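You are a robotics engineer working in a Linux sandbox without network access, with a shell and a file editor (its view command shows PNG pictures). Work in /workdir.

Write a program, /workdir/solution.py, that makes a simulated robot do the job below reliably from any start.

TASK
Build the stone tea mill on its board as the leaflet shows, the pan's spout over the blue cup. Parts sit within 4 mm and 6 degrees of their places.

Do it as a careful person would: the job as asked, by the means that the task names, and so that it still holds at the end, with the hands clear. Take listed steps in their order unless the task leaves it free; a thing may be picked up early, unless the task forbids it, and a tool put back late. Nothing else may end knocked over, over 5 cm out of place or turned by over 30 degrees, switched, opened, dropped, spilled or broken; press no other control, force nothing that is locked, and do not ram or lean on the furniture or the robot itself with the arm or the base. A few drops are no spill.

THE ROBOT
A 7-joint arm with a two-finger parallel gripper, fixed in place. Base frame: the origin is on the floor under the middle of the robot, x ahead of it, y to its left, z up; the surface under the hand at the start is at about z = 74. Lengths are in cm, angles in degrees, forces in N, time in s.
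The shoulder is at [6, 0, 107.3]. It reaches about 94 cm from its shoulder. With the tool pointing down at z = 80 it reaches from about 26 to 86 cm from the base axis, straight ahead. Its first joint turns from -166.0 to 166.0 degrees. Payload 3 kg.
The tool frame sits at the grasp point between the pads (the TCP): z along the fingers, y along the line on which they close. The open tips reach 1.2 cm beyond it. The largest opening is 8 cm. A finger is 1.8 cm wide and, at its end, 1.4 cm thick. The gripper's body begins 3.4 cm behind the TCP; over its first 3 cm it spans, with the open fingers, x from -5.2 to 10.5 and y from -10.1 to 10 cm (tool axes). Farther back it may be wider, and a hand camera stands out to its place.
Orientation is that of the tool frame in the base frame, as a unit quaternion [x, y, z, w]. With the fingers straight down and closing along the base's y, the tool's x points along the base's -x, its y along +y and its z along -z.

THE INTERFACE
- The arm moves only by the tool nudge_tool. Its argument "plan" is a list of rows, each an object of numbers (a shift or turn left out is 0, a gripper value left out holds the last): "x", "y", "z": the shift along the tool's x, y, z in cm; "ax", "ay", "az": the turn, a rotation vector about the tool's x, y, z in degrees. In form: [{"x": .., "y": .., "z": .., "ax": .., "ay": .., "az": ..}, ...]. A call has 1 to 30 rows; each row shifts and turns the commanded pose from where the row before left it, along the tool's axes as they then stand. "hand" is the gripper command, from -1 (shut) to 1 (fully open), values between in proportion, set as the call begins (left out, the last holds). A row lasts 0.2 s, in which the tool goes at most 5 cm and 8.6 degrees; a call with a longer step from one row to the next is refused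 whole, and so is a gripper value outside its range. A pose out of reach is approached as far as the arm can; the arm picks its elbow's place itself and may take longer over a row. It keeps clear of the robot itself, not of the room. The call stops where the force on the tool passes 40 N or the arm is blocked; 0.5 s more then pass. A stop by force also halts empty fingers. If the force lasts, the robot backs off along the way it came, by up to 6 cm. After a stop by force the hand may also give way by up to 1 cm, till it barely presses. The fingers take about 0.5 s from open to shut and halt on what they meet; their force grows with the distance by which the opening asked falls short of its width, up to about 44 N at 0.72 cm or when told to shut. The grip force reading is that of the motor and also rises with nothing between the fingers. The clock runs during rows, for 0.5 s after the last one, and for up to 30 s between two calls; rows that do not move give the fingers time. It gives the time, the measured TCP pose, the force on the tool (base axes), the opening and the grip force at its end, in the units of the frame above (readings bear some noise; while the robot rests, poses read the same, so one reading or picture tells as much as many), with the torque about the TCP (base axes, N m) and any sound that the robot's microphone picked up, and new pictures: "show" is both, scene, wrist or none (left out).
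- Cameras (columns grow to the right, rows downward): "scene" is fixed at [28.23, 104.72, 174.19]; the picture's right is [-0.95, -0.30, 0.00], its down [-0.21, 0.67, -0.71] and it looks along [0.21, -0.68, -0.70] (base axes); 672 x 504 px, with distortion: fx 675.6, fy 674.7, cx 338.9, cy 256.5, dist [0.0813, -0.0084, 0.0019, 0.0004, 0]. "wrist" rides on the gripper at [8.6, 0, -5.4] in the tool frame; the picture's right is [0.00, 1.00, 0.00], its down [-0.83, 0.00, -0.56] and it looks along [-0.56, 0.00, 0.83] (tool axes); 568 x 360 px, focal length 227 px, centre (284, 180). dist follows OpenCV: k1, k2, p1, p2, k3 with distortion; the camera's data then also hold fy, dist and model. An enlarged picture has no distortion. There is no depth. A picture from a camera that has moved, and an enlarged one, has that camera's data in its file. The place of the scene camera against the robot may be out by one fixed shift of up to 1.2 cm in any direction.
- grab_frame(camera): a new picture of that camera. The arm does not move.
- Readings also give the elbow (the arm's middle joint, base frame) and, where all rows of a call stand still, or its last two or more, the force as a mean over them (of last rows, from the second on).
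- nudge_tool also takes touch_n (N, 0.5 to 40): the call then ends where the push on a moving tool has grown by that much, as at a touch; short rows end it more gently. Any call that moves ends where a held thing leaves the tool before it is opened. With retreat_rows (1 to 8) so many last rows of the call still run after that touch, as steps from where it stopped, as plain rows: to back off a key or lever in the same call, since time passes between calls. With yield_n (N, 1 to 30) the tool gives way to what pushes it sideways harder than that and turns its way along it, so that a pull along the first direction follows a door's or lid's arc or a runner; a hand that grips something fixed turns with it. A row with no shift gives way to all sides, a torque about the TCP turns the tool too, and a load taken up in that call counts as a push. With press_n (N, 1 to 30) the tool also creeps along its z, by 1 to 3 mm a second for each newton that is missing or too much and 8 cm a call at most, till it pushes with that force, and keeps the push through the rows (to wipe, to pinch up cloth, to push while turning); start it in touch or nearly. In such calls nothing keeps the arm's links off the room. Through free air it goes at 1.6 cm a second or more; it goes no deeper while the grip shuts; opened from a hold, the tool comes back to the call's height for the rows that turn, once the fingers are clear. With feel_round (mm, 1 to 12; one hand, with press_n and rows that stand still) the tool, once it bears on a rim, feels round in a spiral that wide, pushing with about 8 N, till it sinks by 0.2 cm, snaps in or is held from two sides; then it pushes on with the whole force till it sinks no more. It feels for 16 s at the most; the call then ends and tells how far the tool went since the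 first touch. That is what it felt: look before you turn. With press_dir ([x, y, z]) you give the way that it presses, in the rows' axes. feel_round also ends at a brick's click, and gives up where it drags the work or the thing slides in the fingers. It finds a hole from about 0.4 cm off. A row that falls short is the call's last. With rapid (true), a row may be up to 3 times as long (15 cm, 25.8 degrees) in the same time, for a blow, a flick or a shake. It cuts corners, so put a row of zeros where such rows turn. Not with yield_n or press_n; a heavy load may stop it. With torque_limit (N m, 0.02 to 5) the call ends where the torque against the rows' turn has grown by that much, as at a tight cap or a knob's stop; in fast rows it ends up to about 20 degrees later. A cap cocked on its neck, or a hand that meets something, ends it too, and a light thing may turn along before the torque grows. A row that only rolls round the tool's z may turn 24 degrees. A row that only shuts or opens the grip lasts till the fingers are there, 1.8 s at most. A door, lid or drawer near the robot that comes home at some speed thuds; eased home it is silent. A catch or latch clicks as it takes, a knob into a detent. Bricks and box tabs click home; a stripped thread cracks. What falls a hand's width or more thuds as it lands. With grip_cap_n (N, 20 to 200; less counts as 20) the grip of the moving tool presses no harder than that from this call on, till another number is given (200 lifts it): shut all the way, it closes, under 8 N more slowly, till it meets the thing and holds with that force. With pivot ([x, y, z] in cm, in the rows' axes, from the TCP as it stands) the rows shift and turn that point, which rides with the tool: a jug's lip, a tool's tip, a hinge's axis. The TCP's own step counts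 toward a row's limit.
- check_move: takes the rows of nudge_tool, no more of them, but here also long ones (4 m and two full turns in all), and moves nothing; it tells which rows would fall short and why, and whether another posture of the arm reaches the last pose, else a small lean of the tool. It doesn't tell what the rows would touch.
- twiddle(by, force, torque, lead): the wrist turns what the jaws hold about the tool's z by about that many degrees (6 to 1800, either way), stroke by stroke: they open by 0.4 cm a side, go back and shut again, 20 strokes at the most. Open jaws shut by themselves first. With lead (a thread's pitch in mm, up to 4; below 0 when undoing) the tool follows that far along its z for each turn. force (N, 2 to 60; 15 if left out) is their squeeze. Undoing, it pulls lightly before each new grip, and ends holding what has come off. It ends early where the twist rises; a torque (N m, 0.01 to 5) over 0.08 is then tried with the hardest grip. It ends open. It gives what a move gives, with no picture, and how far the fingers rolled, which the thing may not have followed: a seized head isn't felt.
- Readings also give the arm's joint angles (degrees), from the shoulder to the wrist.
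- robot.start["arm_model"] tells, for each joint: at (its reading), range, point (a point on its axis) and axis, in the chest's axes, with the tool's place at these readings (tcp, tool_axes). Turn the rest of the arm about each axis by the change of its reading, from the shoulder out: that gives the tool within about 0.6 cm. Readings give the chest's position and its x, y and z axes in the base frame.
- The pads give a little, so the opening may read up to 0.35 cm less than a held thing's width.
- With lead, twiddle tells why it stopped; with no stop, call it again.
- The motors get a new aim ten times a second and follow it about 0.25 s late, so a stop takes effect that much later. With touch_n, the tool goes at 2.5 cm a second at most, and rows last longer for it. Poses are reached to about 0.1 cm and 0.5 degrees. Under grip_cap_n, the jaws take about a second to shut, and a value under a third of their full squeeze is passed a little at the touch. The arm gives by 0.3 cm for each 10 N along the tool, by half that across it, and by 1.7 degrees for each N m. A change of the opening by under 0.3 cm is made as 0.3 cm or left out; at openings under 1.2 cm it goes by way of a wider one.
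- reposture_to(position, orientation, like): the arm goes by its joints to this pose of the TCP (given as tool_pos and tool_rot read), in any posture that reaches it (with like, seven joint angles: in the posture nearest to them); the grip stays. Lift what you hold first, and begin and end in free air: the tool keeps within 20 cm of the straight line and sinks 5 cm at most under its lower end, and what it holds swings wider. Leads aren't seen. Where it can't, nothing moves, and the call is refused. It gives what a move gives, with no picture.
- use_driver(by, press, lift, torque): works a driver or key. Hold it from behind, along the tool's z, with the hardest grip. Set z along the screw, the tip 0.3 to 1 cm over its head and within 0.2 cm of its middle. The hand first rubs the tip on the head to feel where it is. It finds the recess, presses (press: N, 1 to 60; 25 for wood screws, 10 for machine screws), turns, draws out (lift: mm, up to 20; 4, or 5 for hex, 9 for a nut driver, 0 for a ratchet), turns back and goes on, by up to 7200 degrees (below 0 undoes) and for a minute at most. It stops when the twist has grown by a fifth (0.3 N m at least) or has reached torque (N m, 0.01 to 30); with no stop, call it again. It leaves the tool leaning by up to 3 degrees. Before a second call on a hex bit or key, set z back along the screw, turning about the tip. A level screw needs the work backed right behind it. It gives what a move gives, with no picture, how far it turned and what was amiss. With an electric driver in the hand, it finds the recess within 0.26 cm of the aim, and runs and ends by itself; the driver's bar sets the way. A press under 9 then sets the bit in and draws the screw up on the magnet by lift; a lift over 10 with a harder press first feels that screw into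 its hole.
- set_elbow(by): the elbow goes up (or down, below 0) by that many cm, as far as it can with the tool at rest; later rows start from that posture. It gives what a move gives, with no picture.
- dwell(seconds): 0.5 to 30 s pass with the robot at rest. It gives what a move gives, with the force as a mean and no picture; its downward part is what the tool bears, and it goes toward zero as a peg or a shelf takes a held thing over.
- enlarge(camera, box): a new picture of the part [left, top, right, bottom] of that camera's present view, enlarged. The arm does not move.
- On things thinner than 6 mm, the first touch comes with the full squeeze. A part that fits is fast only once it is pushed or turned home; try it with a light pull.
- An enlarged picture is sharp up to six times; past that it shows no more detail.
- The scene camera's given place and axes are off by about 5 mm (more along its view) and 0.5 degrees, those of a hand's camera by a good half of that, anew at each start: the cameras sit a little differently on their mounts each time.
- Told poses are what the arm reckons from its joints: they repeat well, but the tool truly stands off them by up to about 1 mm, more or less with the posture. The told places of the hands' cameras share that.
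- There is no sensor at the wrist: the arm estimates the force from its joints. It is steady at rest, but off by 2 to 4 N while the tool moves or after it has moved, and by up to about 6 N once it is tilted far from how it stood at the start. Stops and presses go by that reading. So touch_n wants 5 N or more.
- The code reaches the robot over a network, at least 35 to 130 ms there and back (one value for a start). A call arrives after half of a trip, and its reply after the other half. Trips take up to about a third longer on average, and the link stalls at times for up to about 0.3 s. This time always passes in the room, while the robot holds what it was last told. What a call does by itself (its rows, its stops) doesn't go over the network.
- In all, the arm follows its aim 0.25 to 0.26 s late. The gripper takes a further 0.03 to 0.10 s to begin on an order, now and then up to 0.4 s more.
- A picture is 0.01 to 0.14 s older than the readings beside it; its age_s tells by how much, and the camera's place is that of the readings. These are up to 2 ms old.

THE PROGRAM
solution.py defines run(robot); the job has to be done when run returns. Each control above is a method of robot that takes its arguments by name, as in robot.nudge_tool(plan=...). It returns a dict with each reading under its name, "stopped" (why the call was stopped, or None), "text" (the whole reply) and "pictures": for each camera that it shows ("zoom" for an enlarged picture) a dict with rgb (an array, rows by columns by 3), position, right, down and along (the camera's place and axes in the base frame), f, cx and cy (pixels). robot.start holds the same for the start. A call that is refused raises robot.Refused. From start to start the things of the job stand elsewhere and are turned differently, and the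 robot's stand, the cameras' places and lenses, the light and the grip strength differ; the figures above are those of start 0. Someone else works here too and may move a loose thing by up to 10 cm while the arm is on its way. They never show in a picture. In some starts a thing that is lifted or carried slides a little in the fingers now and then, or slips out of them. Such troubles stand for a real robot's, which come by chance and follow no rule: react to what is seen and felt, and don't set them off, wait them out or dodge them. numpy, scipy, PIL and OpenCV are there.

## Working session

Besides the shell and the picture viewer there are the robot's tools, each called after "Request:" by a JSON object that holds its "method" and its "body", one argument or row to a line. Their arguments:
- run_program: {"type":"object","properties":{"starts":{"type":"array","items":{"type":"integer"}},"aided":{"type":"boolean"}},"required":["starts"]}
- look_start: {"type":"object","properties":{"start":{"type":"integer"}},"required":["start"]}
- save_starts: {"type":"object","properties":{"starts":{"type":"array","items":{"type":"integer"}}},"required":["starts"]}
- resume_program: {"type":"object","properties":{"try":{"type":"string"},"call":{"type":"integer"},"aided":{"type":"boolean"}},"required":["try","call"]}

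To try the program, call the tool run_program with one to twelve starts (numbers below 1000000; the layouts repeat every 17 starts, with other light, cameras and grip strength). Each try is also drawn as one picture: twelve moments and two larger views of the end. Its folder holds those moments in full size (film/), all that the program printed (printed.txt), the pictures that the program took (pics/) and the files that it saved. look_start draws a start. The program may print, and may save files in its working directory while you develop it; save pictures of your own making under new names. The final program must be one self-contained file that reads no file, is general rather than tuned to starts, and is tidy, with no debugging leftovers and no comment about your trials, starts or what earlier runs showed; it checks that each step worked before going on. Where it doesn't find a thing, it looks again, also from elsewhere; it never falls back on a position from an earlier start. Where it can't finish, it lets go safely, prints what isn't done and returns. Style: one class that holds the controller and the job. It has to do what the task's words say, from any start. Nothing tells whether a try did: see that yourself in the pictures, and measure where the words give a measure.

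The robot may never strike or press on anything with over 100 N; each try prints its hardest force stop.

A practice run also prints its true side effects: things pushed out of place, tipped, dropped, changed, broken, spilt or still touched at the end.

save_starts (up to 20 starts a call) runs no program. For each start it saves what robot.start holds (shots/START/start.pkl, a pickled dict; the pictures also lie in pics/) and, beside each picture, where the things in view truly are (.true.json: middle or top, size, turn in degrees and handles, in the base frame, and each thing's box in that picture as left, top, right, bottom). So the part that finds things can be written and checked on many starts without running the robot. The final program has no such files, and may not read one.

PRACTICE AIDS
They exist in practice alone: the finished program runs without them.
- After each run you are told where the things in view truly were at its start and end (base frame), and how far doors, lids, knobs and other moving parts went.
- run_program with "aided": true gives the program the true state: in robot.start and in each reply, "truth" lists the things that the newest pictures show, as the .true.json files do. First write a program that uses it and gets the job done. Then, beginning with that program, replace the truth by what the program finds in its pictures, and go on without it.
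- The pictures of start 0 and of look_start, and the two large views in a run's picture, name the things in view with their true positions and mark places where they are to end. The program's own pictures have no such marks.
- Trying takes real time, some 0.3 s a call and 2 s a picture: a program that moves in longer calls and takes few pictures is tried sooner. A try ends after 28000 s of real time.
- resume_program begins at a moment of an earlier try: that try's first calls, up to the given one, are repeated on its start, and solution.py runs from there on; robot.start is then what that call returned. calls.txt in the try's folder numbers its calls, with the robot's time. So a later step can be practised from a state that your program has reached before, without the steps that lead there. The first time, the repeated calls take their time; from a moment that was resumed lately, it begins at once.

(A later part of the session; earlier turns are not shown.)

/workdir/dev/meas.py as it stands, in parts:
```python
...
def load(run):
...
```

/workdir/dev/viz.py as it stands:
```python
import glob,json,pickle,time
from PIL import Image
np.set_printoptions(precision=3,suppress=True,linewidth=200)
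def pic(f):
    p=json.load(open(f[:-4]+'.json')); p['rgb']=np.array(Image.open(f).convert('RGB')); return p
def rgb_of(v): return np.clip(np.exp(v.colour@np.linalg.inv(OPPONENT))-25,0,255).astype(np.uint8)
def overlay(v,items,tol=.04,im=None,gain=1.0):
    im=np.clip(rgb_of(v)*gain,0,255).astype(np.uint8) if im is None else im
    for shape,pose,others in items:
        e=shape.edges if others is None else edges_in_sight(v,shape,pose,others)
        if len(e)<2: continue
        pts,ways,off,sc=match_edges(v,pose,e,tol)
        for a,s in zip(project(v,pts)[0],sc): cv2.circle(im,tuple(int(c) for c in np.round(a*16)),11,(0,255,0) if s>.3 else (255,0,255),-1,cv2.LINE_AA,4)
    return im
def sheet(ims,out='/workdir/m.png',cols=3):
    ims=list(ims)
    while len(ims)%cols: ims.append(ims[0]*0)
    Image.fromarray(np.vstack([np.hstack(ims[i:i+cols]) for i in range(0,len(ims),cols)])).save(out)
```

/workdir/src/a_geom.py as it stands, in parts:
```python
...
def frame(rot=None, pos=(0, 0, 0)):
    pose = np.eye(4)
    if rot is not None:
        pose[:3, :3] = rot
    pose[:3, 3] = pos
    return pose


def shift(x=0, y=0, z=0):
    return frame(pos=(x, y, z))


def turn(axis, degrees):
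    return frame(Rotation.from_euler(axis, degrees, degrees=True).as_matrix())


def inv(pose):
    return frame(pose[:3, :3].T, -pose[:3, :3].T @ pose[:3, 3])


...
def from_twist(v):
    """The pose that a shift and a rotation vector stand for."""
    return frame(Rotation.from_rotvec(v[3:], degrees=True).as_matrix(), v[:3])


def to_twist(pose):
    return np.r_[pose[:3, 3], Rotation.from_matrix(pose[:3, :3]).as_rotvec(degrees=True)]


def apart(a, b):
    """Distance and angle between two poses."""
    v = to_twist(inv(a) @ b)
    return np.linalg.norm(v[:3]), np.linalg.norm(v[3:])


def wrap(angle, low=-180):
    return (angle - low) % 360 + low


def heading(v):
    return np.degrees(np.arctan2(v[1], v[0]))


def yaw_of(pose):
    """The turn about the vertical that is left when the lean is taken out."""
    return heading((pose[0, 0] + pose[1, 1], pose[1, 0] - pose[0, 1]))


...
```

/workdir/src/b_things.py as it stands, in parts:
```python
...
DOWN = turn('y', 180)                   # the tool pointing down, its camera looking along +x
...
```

View /workdir/m.png

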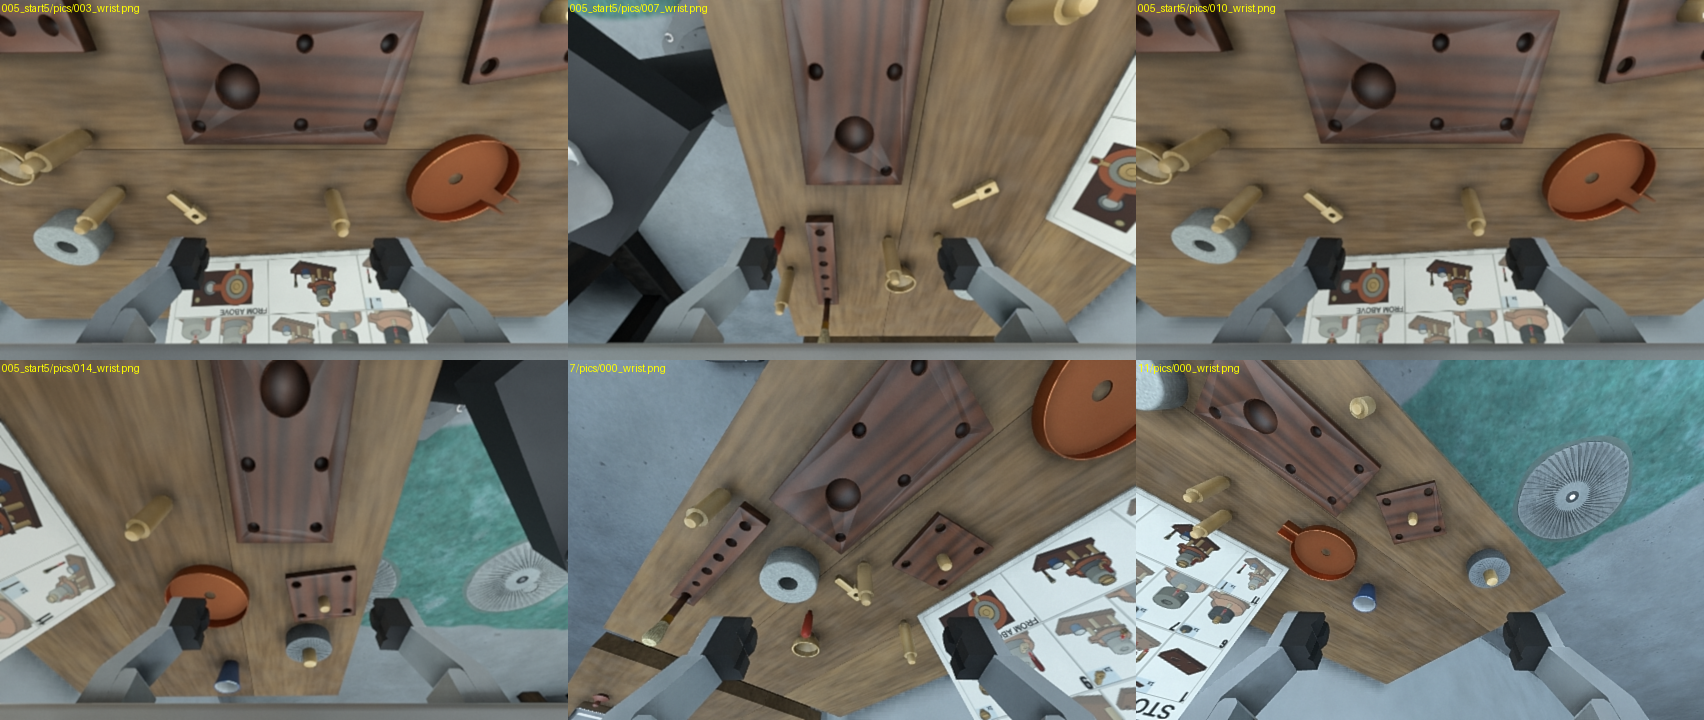

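```bash
cd /workdir; head -c 700 shots/0/pics/000_scene.true.json; echo; python - <<'E'
import pickle,numpy as np,json
for s in range(17):
    st=pickle.load(open(f'/workdir/shots/{s}/start.pkl','rb'))
    p=st['pictures']['scene']; o=np.array(p['position']); a=np.array(p['along']); t=o+a*(74-o[2])/a[2]
    T=json.load(open(f'/workdir/shots/{s}/pics/000_scene.true.json'))
    if isinstance(T,dict): T=[v for v in T.values() if isinstance(v,list)][0]
    b=[x for x in T if 'board' in x['name']][0]
    print(s,np.round(st['tool_pos'],0),np.round(st['tool_rot'],2),'aim',t[:2].round(0),'board',b['centre'],b['yaw'],st['pictures']['wrist']['f'])
print({k:(v if k not in('pictures','text','arm_model') else '...') for k,v in st.items()})
print(st['arm_model'])
E
```

```text
{"time_s": 0.0, "things": [{"name": "mill leg", "centre": [74.0, -3.8, 78.3], "size": [2.3, 2.3, 8.6], "yaw": -165.0, "tilt": 0, "foot_top_z": [74.0, 82.6], "box": [285, 176, 297, 209]}, {"name": "mill leg", "centre": [59.1, -2.2, 78.3], "size": [2.3, 2.3, 8.6], "yaw": 147.0, "tilt": 0, "foot_top_z": [74.0, 82.6], "box": [348, 193, 358, 227]}, {"name": "mill leg", "centre": [45.2, 5.1, 78.3], "size": [2.3, 2.3, 8.6], "yaw": -104.0, "tilt": 0, "foot_top_z": [74.0, 82.6], "box": [401, 229, 414, 263]}, {"name": "mill leg", "centre": [49.3, -1.2, 78.3], "size": [2.3, 2.3, 8.6], "yaw": -112.0, "tilt": 0, "foot_top_z": [74.0, 82.6], "box": [390, 206, 402, 239]}, {"name": "powder cup", "centre": [7Traceback (most recent call last):
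  File "<stdin>", line 7, in <module>
IndexError: list index out of range
```

```bash
cd /workdir; python - <<'E'
import pickle,numpy as np,json
for s in range(17):
    st=pickle.load(open(f'/workdir/shots/{s}/start.pkl','rb'))
    p=st['pictures']['scene']; o=np.array(p['position']); a=np.array(p['along']); t=o+a*(74-o[2])/a[2]
    T=json.load(open(f'/workdir/shots/{s}/pics/000_scene.true.json'))['things']
    b=[x for x in T if 'board' in x['name']]
    print(s,np.round(st['tool_pos'],0),np.round(st['tool_rot'],2),'aim',t[:2].round(0),'board',b and (b[0]['centre'],b[0]['yaw']),st['pictures']['wrist']['f'],len(T))
print({k:(v if k not in('pictures','text','arm_model') else '...') for k,v in st.items()})
print(st['arm_model'])
print([x['name'] for x in T])
E
```

```text
0 [ 45. -19. 108.] [0. 1. 0. 0.] aim [58.  8.] board [] 226.8 14
1 [ 54.   6. 104.] [0. 1. 0. 0.] aim [32. 46.] board [] 226.8 14
2 [ 36.  31. 108.] [0. 1. 0. 0.] aim [28. 63.] board ([25.7, 52.5, 75.2], 0.0) 226.8 15
3 [ 52.  -3. 108.] [0. 1. 0. 0.] aim [30. 35.] board [] 226.8 14
4 [ 42.  22. 103.] [0. 1. 0. 0.] aim [21. 51.] board ([23.5, 43.7, 75.2], -45.0) 226.8 15
5 [ 48.  17. 104.] [0. 1. 0. 0.] aim [37. 49.] board ([27.0, 40.1, 75.2], -45.0) 226.8 15
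6 [ 42.  13. 103.] [0. 1. 0. 0.] aim [45. 44.] board ([37.7, 43.7, 75.2], -45.0) 226.8 15
7 [38. 41. 99.] [0. 1. 0. 0.] aim [41. 51.] board ([37.7, 43.7, 75.2], -45.0) 226.8 15
8 [ 28.  47. 105.] [0. 1. 0. 0.] aim [44. 46.] board ([30.6, 43.7, 75.2], -45.0) 226.8 15
9 [ 41.  26. 106.] [-0.  1.  0.  0.] aim [40. 24.] board ([42.5, 19.3, 75.2], -90.0) 226.8 14
10 [ 40.  27. 100.] [0. 1. 0. 0.] aim [41. 44.] board ([30.6, 36.6, 75.2], -45.0) 226.8 15
11 [ 45.   3. 109.] [ 0.  1.  0. -0.] aim [ 43. -15.] board ([43.7, -16.4, 75.2], -135.0) 226.8 14
12 [ 1. 50. 98.] [-0.  1. -0.  0.] aim [18. 47.] board ([16.4, 43.7, 75.2], -45.0) 226.8 14
13 [ 25.  46. 102.] [0. 1. 0. 0.] aim [25. 48.] board ([20.0, 40.1, 75.2], -45.0) 226.8 16
14 [ 36.  39. 101.] [0. 1. 0. 0.] aim [27. 50.] board ([20.0, 40.1, 75.2], -45.0) 226.8 16
15 [ 21.  37. 105.] [ 0.  1.  0. -0.] aim [22. 53.] board ([16.5, 50.7, 75.2], -45.0) 226.8 15
16 [ 34. -27. 104.] [0. 1. 0. 0.] aim [57. 18.] board [] 226.8 14
{'stopped': None, 'text': '...', 'time': 0.0, 'tool_pos': [34.21, -26.94, 104.28], 'tool_rot': [0.0, 1.0, 0.001, 0.0], 'wrist_force': [0.0, 0.0, 0.0], 'torque': [0.0, 0.0, 0.0], 'grip_width': 8.0, 'finger_force': 0.1, 'joint angles': [8.1, -38.9, -48.4, 147.6, -31.3, 64.2, -18.3], 'elbow': [-8.5, -8.3, 135.31], 'chest position': [-0.0, -0.0, 107.31], 'chest axes': [[1.0, 0.0, 0.0], [0.0, 1.0, 0.0], [0.0, 0.0, 1.0]], 'pictures': '...', 'arm_model': '...'}
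{'at': [8.12, -38.86, -48.42, 147.64, -31.33, 64.22, -18.29], 'range': [[-164.0, 164.0], [-99.0, 99.0], [-164.0, 164.0], [6.0, 174.0], [-164.0, 164.0], [-33.0, 179.0], [-209.0, 119.0]], 'point': [[6.0, 0.0, 0.0], [6.0, 0.0, 0.0], [-13.63, -2.8, 24.61], [-8.54, -8.31, 28.04], [25.86, -24.19, 17.68], [25.86, -24.19, 17.68], [34.22, -26.94, 6.98]], 'axis': [[0.0, 0.0, 1.0], [-0.1413, 0.99, 0.0], [-0.6211, -0.0887, 0.7787], [0.4828, 0.7393, 0.4693], [0.8551, -0.2823, -0.4349], [0.3141, 0.9494, 0.0013], [0.0004, 0.0012, -1.0]], 'slides': [False, False, False, False, False, False, False], 'tcp': [34.22, -26.93, -3.02], 'tool_axes': [[-1.0, 0.0003, -0.0004], [0.0003, 1.0, 0.0012], [0.0004, 0.0012, -1.0]]}
['mill leg', 'mill leg', 'mill leg', 'mill leg', 'powder cup', 'mill seat', 'copper pan', 'bed stone', 'runner stone', 'crank arm', 'crank handle', 'hopper', 'mill brush', 'peg rack']
```

```bash
cd /workdir; cat > dev/collect_body.py <<'E'

import pickle
SHOULDER = np.array([6, 0, 107.3])
def to_polar(tool):
    arm, upright = tool[:2, 3] - SHOULDER[:2], tool @ DOWN
    yaw = yaw_of(upright)
    lean = to_twist(turn('z', -yaw) @ upright)[3:5]
    return np.r_[heading(arm), np.linalg.norm(arm), tool[2, 3], wrap(yaw - heading(arm), -135), lean]
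def from_polar(v):
    return (shift(*SHOULDER[:2]) @ turn('z', v[0]) @ shift(v[1], 0, v[2]) @ turn('z', v[3])
            @ from_twist([0, 0, 0, *v[4:], 0]) @ DOWN)
class C:
    def __init__(s,robot):
        s.robot=robot; s.read(robot.start); s.data=[]
    def read(s,r):
        s.tool=frame(Rotation.from_quat(r['tool_rot']).as_matrix(),r['tool_pos']); s.last=r
        if r['stopped']: print('stopped',r['stopped'])
        return r
    def go(s,goal):
        a,b=to_polar(s.tool),to_polar(goal)
        P=[from_polar(a+(b-a)*t) for t in np.linspace(0,1,21)]
        n=int(np.ceil(20*max(max(d/4.5,g/8) for d,g in map(apart,P,P[1:]))))
        P=[from_polar(a+(b-a)*t) for t in np.linspace(0,1,n+1)]
        rows=[dict(zip(('x','y','z','ax','ay','az'),map(float,to_twist(inv(p)@q)))) for p,q in zip(P,P[1:])]
        for i in range(0,len(rows),30): s.read(s.robot.nudge_tool(plan=rows[i:i+30]))
        e=apart(s.tool,goal)
        if e[0]>.4 or e[1]>1: print('short',np.round(e,2),np.round(b,0))
    def snap(s,tag,box=None):
        if box is None: r=s.robot.grab_frame(camera='wrist'); p=r['pictures']['wrist']
        else: r=s.robot.enlarge(camera='wrist',box=box); p=r['pictures']['zoom']
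        s.data.append(dict(tag=tag,pic=p,truth=r.get('truth'),q=s.last['joint angles']))
        return r
def run(robot):
    c=C(robot)
    p=robot.start['pictures']['scene']; o=np.array(p['position']); a=np.array(p['along']); t=o+a*(74-o[2])/a[2]
    az=heading(t[:2]-SHOULDER[:2])
    v=to_polar(c.tool); v[2]=106; c.go(from_polar(v))
    for r,ds in ((36,(-56,-28,0,28,56)),(56,(52,26,0,-26,-52))):
        for d in ds:
            c.go(from_polar([az+d,r,106,0,0,0])); c.snap('survey')
    T=[x for d in c.data for x in (d['truth'] or []) if x['name']=='mill board']+[x for x in robot.start['truth'] if x['name']=='mill board']
    if T: ctr=np.array(T[0]['centre'])
    else:
        print('no board in truth'); ctr=np.array({0:(57.2,12.2,75),1:(27,40,75),3:(27,36,75),16:(55,12,75)}.get(-1,(t[0]-4,t[1]-3,75)))
    az=heading(ctr[:2]-SHOULDER[:2])
    for k,rel in enumerate((-80,0,90,170)):
        g=shift(ctr[0],ctr[1],90 if rel<150 else 96)@turn('z',az+rel)@shift(-4.4 if rel<150 else -2)@DOWN
        if k==0: c.go(shift(z=16)@g)
        c.go(g); c.snap('cal',[114,20,454,236]); c.snap('calwide')
    c.snap('finger',[150,190,418,360])
    pickle.dump(dict(data=c.data,truth=robot.start['truth']),open('data.pkl','wb'))
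E
cat src/a_geom.py src/b_things.py src/c_vision.py dev/collect_body.py > solution.py
```

```text
(no output)
```

Request:
{"method": "run_program", "body": {
  "starts": [0,1],
  "aided": true
}}

```text
start 0: the program ran to its end; ended at 37 s after 35 calls; force stops 0; side effects: none; picture: runs/009_start0/film.png
truly, at the start (base frame, cm): mill leg middle [74.0, -3.8, 78.3], turned -165.0 degrees; mill leg middle [59.1, -2.2, 78.3], turned 147.0 degrees; mill leg middle [45.2, 5.1, 78.3], turned -104.0 degrees; mill leg middle [49.3, -1.2, 78.3], turned -112.0 degrees; powder cup middle [70.8, 28.2, 76.5], turned -42.0 degrees; mill seat middle [51.3, 37.9, 75.8], turned -20.0 degrees; copper pan middle [70.0, 42.1, 75.1], turned -9.0 degrees; bed stone middle [52.4, 53.1, 76.9], turned -114.0 degrees; runner stone middle [73.9, 5.9, 76.1], turned -18.0 degrees; crank arm middle [76.2, -13.1, 74.6], turned -57.0 degrees; crank handle middle [46.8, -9.8, 76.8], turned 1.0 degrees; hopper middle [63.9, -9.4, 75.8], turned 20.0 degrees; mill brush middle [53.6, -29.3, 79.7], turned -90.0 degrees; peg rack middle [53.6, -19.3, 75.0], turned -90.0 degrees
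truly, at the end (base frame, cm): mill leg middle [74.0, -3.8, 78.3], turned -165.0 degrees; mill leg middle [59.1, -2.2, 78.3], turned 147.0 degrees; mill leg middle [45.2, 5.1, 78.3], turned -104.0 degrees; mill leg middle [49.3, -1.2, 78.3], turned -112.0 degrees; powder cup middle [70.8, 28.2, 76.5], turned -42.0 degrees; mill seat middle [51.3, 37.9, 75.8], turned -20.0 degrees; copper pan middle [70.0, 42.1, 75.1], turned -9.0 degrees; bed stone middle [52.4, 53.1, 76.9], turned -114.0 degrees; runner stone middle [73.9, 5.9, 76.1], turned -18.0 degrees; crank arm middle [76.2, -13.1, 74.6], turned -57.0 degrees; crank handle middle [46.8, -9.8, 76.8], turned 1.0 degrees; hopper middle [63.9, -9.4, 75.8], turned 20.0 degrees; mill brush middle [53.6, -29.3, 79.7], turned -90.0 degrees; mill board middle [57.5, 14.3, 75.2], turned -90.0 degrees; leaflet middle [95.9, 14.7, 87.3], turned -95.0 degrees; peg rack middle [53.6, -19.3, 75.0], turned -90.0 degrees

start 1: the program ran to its end; ended at 36 s after 35 calls; force stops 0; side effects: none; picture: runs/009_start1/film.png
truly, at the start (base frame, cm): mill leg middle [29.6, 28.0, 78.3], turned -163.0 degrees; mill leg middle [66.5, 45.3, 78.3], turned 150.0 degrees; mill leg middle [64.9, 34.6, 78.3], turned 25.0 degrees; mill leg middle [51.8, 38.4, 78.3], turned -41.0 degrees; powder cup middle [11.6, 50.7, 76.5], turned -7.0 degrees; mill seat middle [4.8, 62.0, 75.8], turned -132.0 degrees; copper pan middle [22.5, 68.2, 75.1], turned -125.0 degrees; bed stone middle [-7.8, 73.8, 76.9], turned 135.0 degrees; runner stone middle [47.5, 46.6, 76.1], turned -73.0 degrees; crank arm middle [60.7, 42.4, 74.6], turned -47.0 degrees; crank handle middle [45.4, 31.5, 76.8], turned -121.0 degrees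; hopper middle [50.8, 22.4, 75.8], turned -74.0 degrees; mill brush middle [51.2, 11.0, 79.7], turned -42.0 degrees; peg rack middle [43.8, 17.7, 75.0], turned -42.0 degrees
truly, at the end (base frame, cm): mill leg middle [29.6, 28.0, 78.3], turned -163.0 degrees; mill leg middle [66.5, 45.3, 78.3], turned 150.0 degrees; mill leg middle [51.8, 38.4, 78.3], turned -41.0 degrees; powder cup middle [11.6, 50.7, 76.5], turned -7.0 degrees; mill seat middle [4.8, 62.0, 75.8], turned -132.0 degrees; copper pan middle [22.5, 68.2, 75.1], turned -125.0 degrees; bed stone middle [-7.8, 73.8, 76.9], turned 135.0 degrees; runner stone middle [47.5, 46.6, 76.1], turned -73.0 degrees; crank handle middle [45.4, 31.5, 76.8], turned -121.0 degrees; hopper middle [50.8, 22.4, 75.8], turned -74.0 degrees; mill brush middle [51.2, 11.0, 79.7], turned -42.0 degrees; mill board middle [30.6, 43.7, 75.2], turned -45.0 degrees; peg rack middle [43.8, 17.7, 75.0], turned -42.0 degrees; leaflet middle [54.6, 71.9, 87.3], turned -41.0 degrees
```

```bash
cd /workdir; cat runs/009_start*/printed.txt; cat > dev/env.py <<'E'
exec(''.join(open(f'/workdir/src/{n}.py').read() for n in('a_geom','b_things','c_vision'))); exec(open('/workdir/dev/viz.py').read())
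E
sed -i 's/im=np.clip(rgb_of(v)\*gain/im=np.clip(rgb_of(v)*float(gain)/' dev/viz.py
python - <<'E'
exec(open('dev/env.py').read())
D=pickle.load(open('runs/009_start1/data.pkl','rb'))['data']
sheet([cv2.resize(d['pic']['rgb'],(426,270),interpolation=cv2.INTER_AREA) for d in D if d['tag']!='calwide'],cols=4)
E
```

```text
(no output)
```

View /workdir/m.png

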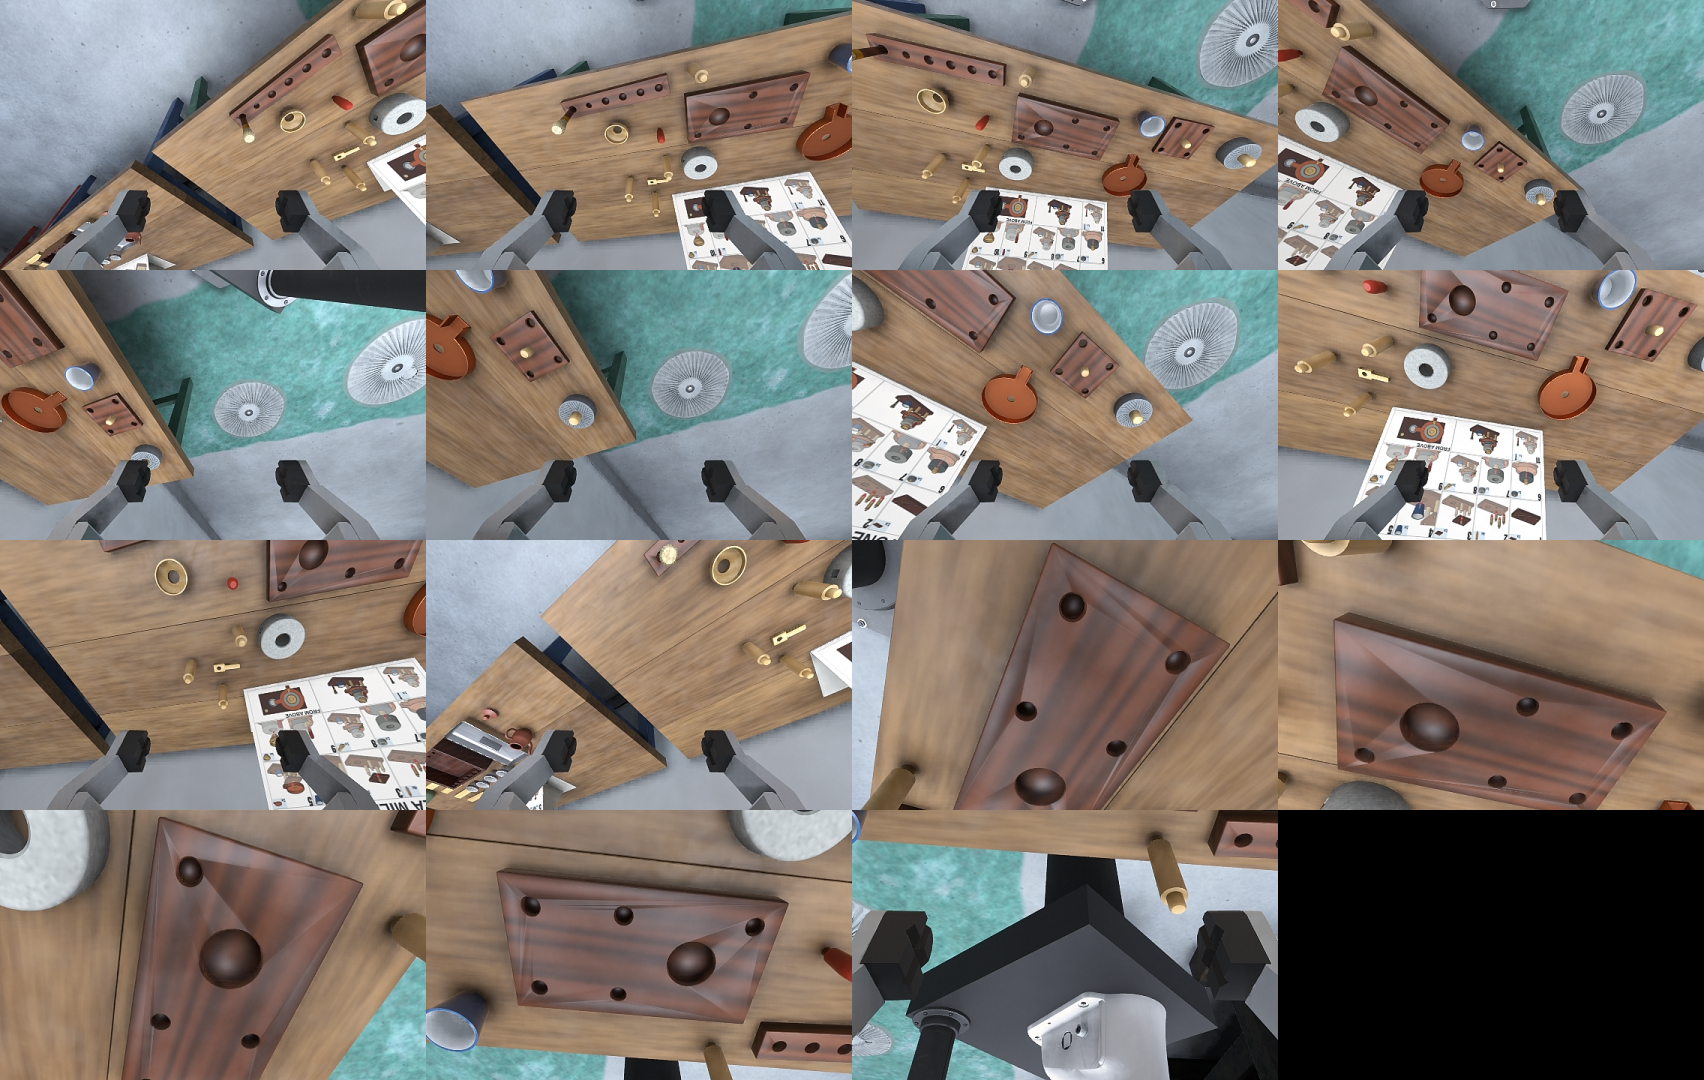

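Request:
{"method": "run_program", "body": {
  "starts": [2,3,4,6,7,9,11,12,14,16],
  "aided": true
}}

```text
start 2: the program ran to its end; ended at 34 s after 35 calls; force stops 0; side effects: none; picture: runs/010_start2/film.png
truly, at the start (base frame, cm): mill leg middle [44.8, 38.9, 78.3], turned -95.0 degrees; mill leg middle [54.3, 42.4, 78.3], turned 67.0 degrees; mill leg middle [48.8, 68.0, 78.3], turned 108.0 degrees; mill leg middle [57.5, 56.2, 78.3], turned 75.0 degrees; powder cup middle [-19.8, 66.9, 76.5], turned 56.0 degrees; mill seat middle [2.3, 48.3, 75.8], turned -1.0 degrees; copper pan middle [-1.7, 65.3, 75.1], turned 92.0 degrees; bed stone middle [-17.7, 48.4, 76.9], turned -158.0 degrees; runner stone middle [47.0, 58.6, 76.1], turned -82.0 degrees; crank arm middle [34.0, 64.1, 74.6], turned 32.0 degrees; crank handle middle [49.0, 73.0, 76.8], turned 50.0 degrees; hopper middle [29.0, 72.1, 75.8], turned 173.0 degrees; mill brush middle [64.0, 46.0, 79.7], turned 0.0 degrees; mill board middle [25.7, 52.5, 75.2], turned 0.0 degrees; peg rack middle [54.0, 46.0, 75.0], turned 0.0 degrees
truly, at the end (base frame, cm): mill leg middle [44.8, 38.9, 78.3], turned -95.0 degrees; mill leg middle [54.3, 42.4, 78.3], turned 67.0 degrees; mill leg middle [48.8, 68.0, 78.3], turned 108.0 degrees; mill leg middle [57.5, 56.2, 78.3], turned 75.0 degrees; powder cup middle [-19.8, 66.9, 76.5], turned 56.0 degrees; mill seat middle [2.3, 48.3, 75.8], turned -1.0 degrees; copper pan middle [-1.7, 65.3, 75.1], turned 92.0 degrees; bed stone middle [-17.7, 48.4, 76.9], turned -158.0 degrees; runner stone middle [47.0, 58.6, 76.1], turned -82.0 degrees; crank arm middle [34.0, 64.1, 74.6], turned 32.0 degrees; crank handle middle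 [49.0, 73.0, 76.8], turned 50.0 degrees; hopper middle [29.0, 72.1, 75.8], turned 173.0 degrees; mill brush middle [64.0, 46.0, 79.7], turned 0.0 degrees; mill board middle [25.7, 52.5, 75.2], turned 0.0 degrees; peg rack middle [54.0, 46.0, 75.0], turned 0.0 degrees; leaflet middle [26.5, 89.6, 87.3], turned 4.0 degrees
short [5.37 8.61] [127.  36. 106.   0.  -0.  -0.]
short [20.12  4.61] [123.  56. 106.   0.   0.  -0.]

start 3: the program ran to its end; ended at 34 s after 35 calls; force stops 0; side effects: none; picture: runs/010_start3/film.png
truly, at the start (base frame, cm): mill leg middle [31.1, 21.9, 78.3], turned -165.0 degrees; mill leg middle [33.9, 17.7, 78.3], turned -22.0 degrees; mill leg middle [53.7, 32.7, 78.3], turned 24.0 degrees; mill leg middle [20.9, 30.1, 78.3], turned -132.0 degrees; powder cup middle [5.8, 72.0, 76.5], turned 67.0 degrees; mill seat middle [6.9, 53.5, 75.8], turned 128.0 degrees; copper pan middle [22.6, 62.8, 75.1], turned 153.0 degrees; bed stone middle [-7.4, 64.7, 76.9], turned 63.0 degrees; runner stone middle [47.6, 24.4, 76.1], turned -132.0 degrees; crank arm middle [62.2, 39.5, 74.6], turned -17.0 degrees; crank handle middle [44.4, 6.6, 76.8], turned -86.0 degrees; hopper middle [61.3, 20.8, 75.8], turned 39.0 degrees; mill brush middle [52.6, 7.0, 79.7], turned -43.0 degrees; peg rack middle [45.2, 13.7, 75.0], turned -43.0 degrees
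truly, at the end (base frame, cm): mill leg middle [31.1, 21.9, 78.3], turned -165.0 degrees; mill leg middle [33.9, 17.7, 78.3], turned -22.0 degrees; mill leg middle [53.7, 32.7, 78.3], turned 24.0 degrees; mill leg middle [20.9, 30.1, 78.3], turned -132.0 degrees; powder cup middle [5.8, 72.0, 76.5], turned 67.0 degrees; mill seat middle [6.9, 53.5, 75.8], turned 128.0 degrees; copper pan middle [22.6, 62.8, 75.1], turned 153.0 degrees; bed stone middle [-7.4, 64.7, 76.9], turned 63.0 degrees; runner stone middle [47.6, 24.4, 76.1], turned -132.0 degrees; crank arm middle [62.2, 39.5, 74.6], turned -17.0 degrees; crank handle middle [44.4, 6.6, 76.8], turned -86.0 degrees; mill brush middle [52.6, 7.0, 79.7], turned -43.0 degrees; mill board middle [30.6, 36.6, 75.2], turned -45.0 degrees; peg rack middle [45.2, 13.7, 75.0], turned -43.0 degrees; leaflet middle [50.2, 67.2, 87.3], turned -45.0 degrees

start 4: the program ran to its end; ended at 31 s after 35 calls; force stops 0; side effects: none; picture: runs/010_start4/film.png
truly, at the start (base frame, cm): mill leg middle [34.2, 60.8, 78.3], turned 148.0 degrees; mill leg middle [33.8, 51.0, 78.3], turned 56.0 degrees; mill leg middle [54.4, 45.0, 78.3], turned 136.0 degrees; mill leg middle [42.4, 52.4, 78.3], turned -171.0 degrees; powder cup middle [-6.7, 78.7, 76.5], turned 142.0 degrees; mill seat middle [0.8, 59.0, 75.8], turned -31.0 degrees; copper pan middle [16.3, 69.7, 75.1], turned 75.0 degrees; bed stone middle [-12.9, 68.2, 76.9], turned -132.0 degrees; runner stone middle [42.0, 31.1, 76.1], turned -110.0 degrees; crank arm middle [40.1, 47.2, 74.6], turned 114.0 degrees; crank handle middle [49.8, 38.1, 76.8], turned -51.0 degrees; hopper middle [62.0, 44.6, 75.8], turned 133.0 degrees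; mill brush middle [45.8, 11.7, 79.7], turned -49.0 degrees; peg rack middle [39.2, 19.2, 75.0], turned -49.0 degrees; mill board middle [23.5, 43.7, 75.2], turned -45.0 degrees
truly, at the end (base frame, cm): mill leg middle [34.2, 60.8, 78.3], turned 148.0 degrees; mill leg middle [33.8, 51.0, 78.3], turned 56.0 degrees; mill leg middle [54.4, 45.0, 78.3], turned 136.0 degrees; mill leg middle [42.4, 52.4, 78.3], turned -171.0 degrees; powder cup middle [-6.7, 78.7, 76.5], turned 142.0 degrees; mill seat middle [0.8, 59.0, 75.8], turned -31.0 degrees; copper pan middle [16.3, 69.7, 75.1], turned 75.0 degrees; bed stone middle [-12.9, 68.2, 76.9], turned -132.0 degrees; runner stone middle [42.0, 31.1, 76.1], turned -110.0 degrees; crank arm middle [40.1, 47.2, 74.6], turned 114.0 degrees; crank handle middle [49.8, 38.1, 76.8], turned -51.0 degrees; hopper middle [62.0, 44.6, 75.8], turned 133.0 degrees; mill brush middle [45.8, 11.7, 79.7], turned -49.0 degrees; mill board middle [23.5, 43.7, 75.2], turned -45.0 degrees; peg rack middle [39.2, 19.2, 75.0], turned -49.0 degrees; leaflet middle [44.0, 76.5, 87.3], turned -52.0 degrees
short [ 7.57 12.05] [129.  36. 106.   0.   0.  -0.]
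short [21.06  8.05] [125.  56. 106.   0.  -0.  -0.]

start 6: the program ran to its end; ended at 35 s after 35 calls; force stops 0; side effects: none; picture: runs/010_start6/film.png
truly, at the start (base frame, cm): mill leg middle [35.7, 29.2, 78.3], turned -50.0 degrees; mill leg middle [50.6, 45.3, 78.3], turned 139.0 degrees; mill leg middle [53.7, 41.1, 78.3], turned -26.0 degrees; mill leg middle [59.8, 32.4, 78.3], turned -158.0 degrees; powder cup middle [48.0, 63.1, 76.5], turned 135.0 degrees; mill seat middle [10.9, 62.2, 75.8], turned 16.0 degrees; copper pan middle [26.2, 73.7, 75.1], turned 35.0 degrees; bed stone middle [5.6, 80.8, 76.9], turned 142.0 degrees; runner stone middle [68.3, 28.8, 76.1], turned 145.0 degrees; crank arm middle [55.4, 53.0, 74.6], turned -155.0 degrees; crank handle middle [63.9, 21.6, 76.8], turned -23.0 degrees; hopper middle [60.5, 45.6, 75.8], turned 62.0 degrees; mill brush middle [62.8, 10.7, 79.7], turned -50.0 degrees; peg rack middle [56.4, 18.4, 75.0], turned -50.0 degrees; mill board middle [37.7, 43.7, 75.2], turned -45.0 degrees
truly, at the end (base frame, cm): mill leg middle [35.7, 29.2, 78.3], turned -50.0 degrees; mill leg middle [50.6, 45.3, 78.3], turned 139.0 degrees; mill leg middle [53.7, 41.1, 78.3], turned -26.0 degrees; mill leg middle [59.8, 32.4, 78.3], turned -158.0 degrees; powder cup middle [48.0, 63.1, 76.5], turned 135.0 degrees; mill seat middle [10.9, 62.2, 75.8], turned 16.0 degrees; copper pan middle [26.2, 73.7, 75.1], turned 35.0 degrees; bed stone middle [5.6, 80.8, 76.9], turned 142.0 degrees; runner stone middle [68.3, 28.8, 76.1], turned 145.0 degrees; crank arm middle [55.4, 53.0, 74.6], turned -155.0 degrees; crank handle middle [63.9, 21.6, 76.8], turned -23.0 degrees; hopper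 middle [60.5, 45.6, 75.8], turned 62.0 degrees; mill brush middle [62.8, 10.7, 79.7], turned -50.0 degrees; mill board middle [37.7, 43.7, 75.2], turned -45.0 degrees; peg rack middle [56.4, 18.4, 75.0], turned -50.0 degrees; leaflet middle [66.7, 69.9, 87.3], turned -37.0 degrees

start 7: the program ran to its end; ended at 37 s after 35 calls; force stops 0; side effects: none; picture: runs/010_start7/film.png
truly, at the start (base frame, cm): mill leg middle [54.4, 43.2, 78.3], turned 145.0 degrees; mill leg middle [23.4, 53.4, 78.3], turned -19.0 degrees; mill leg middle [41.7, 24.0, 78.3], turned -154.0 degrees; mill leg middle [70.1, 51.9, 78.3], turned 31.0 degrees; mill seat middle [52.2, 55.5, 75.8], turned -31.0 degrees; copper pan middle [30.5, 69.7, 75.1], turned 75.0 degrees; bed stone middle [5.3, 73.5, 76.9], turned 115.0 degrees; runner stone middle [55.3, 31.3, 76.1], turned -129.0 degrees; crank arm middle [59.6, 40.8, 74.6], turned 42.0 degrees; crank handle middle [66.8, 32.8, 76.8], turned 1.0 degrees; hopper middle [74.8, 31.6, 75.8], turned 61.0 degrees; mill brush middle [60.1, 12.0, 79.7], turned -45.0 degrees; mill board middle [37.7, 43.7, 75.2], turned -45.0 degrees; peg rack middle [53.0, 19.1, 75.0], turned -45.0 degrees; leaflet middle [59.0, 75.7, 87.3], turned -43.0 degrees
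truly, at the end (base frame, cm): mill leg middle [54.4, 43.2, 78.3], turned 145.0 degrees; mill leg middle [23.4, 53.4, 78.3], turned -19.0 degrees; mill leg middle [41.7, 24.0, 78.3], turned -154.0 degrees; mill leg middle [70.1, 51.9, 78.3], turned 31.0 degrees; powder cup middle [14.6, 80.9, 76.5], turned -83.0 degrees; mill seat middle [52.2, 55.5, 75.8], turned -31.0 degrees; copper pan middle [30.5, 69.7, 75.1], turned 75.0 degrees; bed stone middle [5.3, 73.5, 76.9], turned 115.0 degrees; runner stone middle [55.3, 31.3, 76.1], turned -129.0 degrees; crank arm middle [59.6, 40.8, 74.6], turned 42.0 degrees; crank handle middle [66.8, 32.8, 76.8], turned 1.0 degrees; hopper middle [74.8, 31.6, 75.8], turned 61.0 degrees; mill brush middle [60.1, 12.0, 79.7], turned -45.0 degrees; mill board middle [37.7, 43.7, 75.2], turned -45.0 degrees; peg rack middle [53.0, 19.1, 75.0], turned -45.0 degrees; leaflet middle [59.0, 75.7, 87.3], turned -43.0 degrees

start 9: the program ran to its end; ended at 35 s after 35 calls; force stops 0; side effects: none; picture: runs/010_start9/film.png
truly, at the start (base frame, cm): mill leg middle [32.2, 10.5, 78.3], turned -15.0 degrees; mill leg middle [45.8, 0.2, 78.3], turned 36.0 degrees; mill leg middle [49.5, -8.7, 78.3], turned -24.0 degrees; mill leg middle [44.6, -5.4, 78.3], turned -172.0 degrees; powder cup middle [50.1, 64.2, 76.5], turned -20.0 degrees; mill seat middle [36.8, 46.8, 75.8], turned 1.0 degrees; copper pan middle [55.8, 42.8, 75.1], turned 30.0 degrees; bed stone middle [36.7, 66.2, 76.9], turned -178.0 degrees; runner stone middle [57.8, -2.0, 76.1], turned -4.0 degrees; crank arm middle [55.7, 27.6, 74.6], turned 168.0 degrees; crank handle middle [57.0, -13.2, 76.8], turned -132.0 degrees; hopper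 middle [66.0, -12.5, 75.8], turned 169.0 degrees; mill brush middle [36.0, -19.0, 79.7], turned -90.0 degrees; mill board middle [42.5, 19.3, 75.2], turned -90.0 degrees
truly, at the end (base frame, cm): mill leg middle [32.2, 10.5, 78.3], turned -15.0 degrees; mill leg middle [45.8, 0.2, 78.3], turned 36.0 degrees; mill leg middle [49.5, -8.7, 78.3], turned -24.0 degrees; mill leg middle [44.6, -5.4, 78.3], turned -172.0 degrees; powder cup middle [50.1, 64.2, 76.5], turned -20.0 degrees; mill seat middle [36.8, 46.8, 75.8], turned 1.0 degrees; copper pan middle [55.8, 42.8, 75.1], turned 30.0 degrees; bed stone middle [36.7, 66.2, 76.9], turned -178.0 degrees; runner stone middle [57.8, -2.0, 76.1], turned -4.0 degrees; crank arm middle [55.7, 27.6, 74.6], turned 168.0 degrees; crank handle middle [57.0, -13.2, 76.8], turned -132.0 degrees; hopper middle [66.0, -12.5, 75.8], turned 169.0 degrees; mill brush middle [36.0, -19.0, 79.7], turned -90.0 degrees; mill board middle [42.5, 19.3, 75.2], turned -90.0 degrees; peg rack middle [36.0, -9.0, 75.0], turned -90.0 degrees; leaflet middle [79.7, 16.8, 87.3], turned -94.0 degrees

start 11: the program ran to its end; ended at 34 s after 35 calls; force stops 0; side effects: none; picture: runs/010_start11/film.png
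truly, at the start (base frame, cm): mill leg middle [50.4, -31.4, 78.3], turned -180.0 degrees; mill leg middle [56.9, -34.0, 78.3], turned -151.0 degrees; mill leg middle [38.6, -4.3, 78.3], turned -127.0 degrees; mill leg middle [16.7, -28.0, 78.3], turned -142.0 degrees; powder cup middle [78.1, -9.4, 76.5], turned 42.0 degrees; mill seat middle [57.0, 2.1, 75.8], turned -76.0 degrees; copper pan middle [65.5, -18.2, 75.1], turned -136.0 degrees; bed stone middle [70.2, 18.6, 76.9], turned -10.0 degrees; runner stone middle [34.8, -34.7, 76.1], turned -142.0 degrees; crank arm middle [36.6, -55.5, 74.6], turned 46.0 degrees; crank handle middle [16.9, -35.5, 77.6], turned -142.0 degrees; hopper middle [21.9, -43.2, 75.8], turned -136.0 degrees; mill brush middle [13.8, -37.9, 79.7], turned -142.0 degrees; mill board middle [43.7, -16.4, 75.2], turned -135.0 degrees
truly, at the end (base frame, cm): mill leg middle [50.4, -31.4, 78.3], turned -180.0 degrees; mill leg middle [56.9, -34.0, 78.3], turned -151.0 degrees; mill leg middle [38.6, -4.3, 78.3], turned -127.0 degrees; mill leg middle [16.7, -28.0, 78.3], turned -142.0 degrees; powder cup middle [78.1, -9.4, 76.5], turned 42.0 degrees; mill seat middle [57.0, 2.1, 75.8], turned -76.0 degrees; copper pan middle [65.5, -18.2, 75.1], turned -136.0 degrees; runner stone middle [34.8, -34.7, 76.1], turned -142.0 degrees; crank arm middle [36.6, -55.5, 74.6], turned 46.0 degrees; crank handle middle [16.9, -35.5, 77.6], turned -142.0 degrees; hopper middle [21.9, -43.2, 75.8], turned -136.0 degrees; mill brush middle [13.8, -37.9, 79.7], turned -142.0 degrees; mill board middle [43.7, -16.4, 75.2], turned -135.0 degrees; peg rack middle [21.7, -31.8, 75.0], turned -142.0 degrees; leaflet middle [64.3, -48.8, 87.3],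 turned -132.0 degrees

start 12: the program ran to its end; ended at 34 s after 35 calls; force stops 0; side effects: none; picture: runs/010_start12/film.png
truly, at the start (base frame, cm): mill leg middle [37.6, 51.8, 78.3], turned 155.0 degrees; mill leg middle [33.5, 46.8, 78.3], turned 62.0 degrees; mill leg middle [28.9, 44.8, 78.3], turned 166.0 degrees; mill leg middle [39.4, 28.8, 78.3], turned 29.0 degrees; powder cup middle [-6.3, 55.8, 76.5], turned -20.0 degrees; mill seat middle [25.4, 57.2, 75.8], turned -107.0 degrees; copper pan middle [6.8, 67.2, 75.1], turned 68.0 degrees; bed stone middle [-15.1, 71.8, 76.9], turned 6.0 degrees; runner stone middle [52.8, 32.1, 76.1], turned -37.0 degrees; crank arm middle [33.1, 33.6, 74.6], turned 111.0 degrees; crank handle middle [39.9, 39.4, 76.8], turned 8.0 degrees; hopper middle [44.1, 23.4, 75.8], turned -56.0 degrees; mill brush middle [40.9, 7.8, 79.7], turned -42.0 degrees; mill board middle [16.4, 43.7, 75.2], turned -45.0 degrees
truly, at the end (base frame, cm): mill leg middle [37.6, 51.8, 78.3], turned 155.0 degrees; mill leg middle [33.5, 46.8, 78.3], turned 62.0 degrees; mill leg middle [28.9, 44.8, 78.3], turned 166.0 degrees; mill leg middle [39.4, 28.8, 78.3], turned 29.0 degrees; powder cup middle [-6.3, 55.8, 76.5], turned -20.0 degrees; mill seat middle [25.4, 57.2, 75.8], turned -107.0 degrees; copper pan middle [6.8, 67.2, 75.1], turned 68.0 degrees; bed stone middle [-15.1, 71.8, 76.9], turned 6.0 degrees; runner stone middle [52.8, 32.1, 76.1], turned -37.0 degrees; crank arm middle [33.1, 33.6, 74.6], turned 111.0 degrees; crank handle middle [39.9, 39.4, 76.8], turned 8.0 degrees; hopper middle [44.1, 23.4, 75.8], turned -56.0 degrees; mill brush middle [40.9, 7.8, 79.7], turned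 -42.0 degrees; mill board middle [16.4, 43.7, 75.2], turned -45.0 degrees; leaflet middle [45.8, 65.1, 87.3], turned -46.0 degrees; peg rack middle [33.5, 14.5, 75.0], turned -42.0 degrees
short [ 8.84 14.15] [132.  36. 106.   0.  -0.  -0.]
short [21.44 10.15] [128.  56. 106.   0.  -0.  -0.]

start 14: the program ran to its end; ended at 32 s after 35 calls; force stops 0; side effects: none; picture: runs/010_start14/film.png
truly, at the start (base frame, cm): mill leg middle [55.4, 31.8, 78.3], turned 152.0 degrees; mill leg middle [29.4, 24.5, 78.3], turned 155.0 degrees; mill leg middle [25.9, 54.0, 78.3], turned 7.0 degrees; mill leg middle [14.4, 30.1, 78.3], turned -172.0 degrees; powder cup middle [0.0, 51.9, 76.5], turned -119.0 degrees; mill seat middle [-9.4, 60.5, 75.8], turned 139.0 degrees; copper pan middle [12.7, 66.7, 75.1], turned 77.0 degrees; bed stone middle [-17.1, 76.7, 76.9], turned -50.0 degrees; runner stone middle [39.1, 29.6, 76.1], turned 77.0 degrees; crank arm middle [46.4, 42.9, 74.6], turned 150.0 degrees; crank handle middle [23.7, 21.9, 76.8], turned -83.0 degrees; hopper middle [52.0, 24.0, 75.8], turned -123.0 degrees; mill brush middle [44.8, 4.1, 79.7], turned -55.0 degrees; mill board middle [20.0, 40.1, 75.2], turned -45.0 degrees; leaflet middle [50.8, 61.4, 87.3], turned -44.0 degrees; peg rack middle [39.1, 12.3, 75.0], turned -55.0 degrees
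truly, at the end (base frame, cm): mill leg middle [55.4, 31.8, 78.3], turned 152.0 degrees; mill leg middle [29.4, 24.5, 78.3], turned 155.0 degrees; mill leg middle [25.9, 54.0, 78.3], turned 7.0 degrees; mill leg middle [14.4, 30.1, 78.3], turned -172.0 degrees; powder cup middle [0.0, 51.9, 76.5], turned -119.0 degrees; mill seat middle [-9.4, 60.5, 75.8], turned 139.0 degrees; copper pan middle [12.7, 66.7, 75.1], turned 77.0 degrees; bed stone middle [-17.1, 76.7, 76.9], turned -50.0 degrees; runner stone middle [39.1, 29.6, 76.1], turned 77.0 degrees; crank arm middle [46.4, 42.9, 74.6], turned 150.0 degrees; crank handle middle [23.7, 21.9, 76.8], turned -83.0 degrees; hopper middle [52.0, 24.0, 75.8], turned -123.0 degrees; mill brush middle [44.8, 4.1, 79.7], turned -55.0 degrees; mill board middle [20.0, 40.1, 75.2], turned -45.0 degrees; leaflet middle [50.8, 61.4, 87.3], turned -44.0 degrees; peg rack middle [39.1, 12.3, 75.0], turned -55.0 degrees
short [3.34 5.13] [123.  36. 106.   0.   0.  -0.]
short [17.47  1.14] [119.  56. 106.   0.  -0.  -0.]
short [0.47 0.6 ] [ 77.  42. 106. -86.  -0.  -0.]

start 16: the program ran to its end; ended at 37 s after 35 calls; force stops 0; side effects: none; picture: runs/010_start16/film.png
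truly, at the start (base frame, cm): mill leg middle [67.2, -1.5, 78.3], turned -130.0 degrees; mill leg middle [52.6, -2.8, 78.3], turned 94.0 degrees; mill leg middle [52.4, -18.8, 78.3], turned -152.0 degrees; mill leg middle [63.6, 5.4, 78.3], turned -178.0 degrees; powder cup middle [68.6, 55.9, 76.5], turned 89.0 degrees; mill seat middle [48.4, 40.4, 75.8], turned -85.0 degrees; copper pan middle [66.2, 40.4, 75.1], turned 45.0 degrees; bed stone middle [55.0, 65.4, 76.9], turned 64.0 degrees; runner stone middle [62.8, -17.9, 76.1], turned -89.0 degrees; crank arm middle [40.6, 10.5, 74.6], turned -102.0 degrees; crank handle middle [70.2, 7.0, 76.8], turned -167.0 degrees; hopper middle [72.6, -14.0, 75.8], turned 165.0 degrees; mill brush middle [46.0, -24.0, 79.7], turned -90.0 degrees; peg rack middle [46.0, -14.0, 75.0], turned -90.0 degrees
truly, at the end (base frame, cm): mill leg middle [67.2, -1.5, 78.3], turned -130.0 degrees; mill leg middle [52.6, -2.8, 78.3], turned 94.0 degrees; mill leg middle [52.4, -18.8, 78.3], turned -152.0 degrees; mill leg middle [63.6, 5.4, 78.3], turned -178.0 degrees; powder cup middle [68.6, 55.9, 76.5], turned 89.0 degrees; mill seat middle [48.4, 40.4, 75.8], turned -85.0 degrees; copper pan middle [66.2, 40.4, 75.1], turned 45.0 degrees; bed stone middle [55.0, 65.4, 76.9], turned 64.0 degrees; runner stone middle [62.8, -17.9, 76.1], turned -89.0 degrees; crank arm middle [40.6, 10.5, 74.6], turned -102.0 degrees; crank handle middle [70.2, 7.0, 76.8], turned -167.0 degrees; mill brush middle [46.0, -24.0, 79.7], turned -90.0 degrees; mill board middle [52.5, 14.3, 75.2], turned -90.0 degrees; peg rack middle [46.0, -14.0, 75.0], turned -90.0 degrees; leaflet middle [90.0, 9.6, 87.3], turned -94.0 degrees
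```

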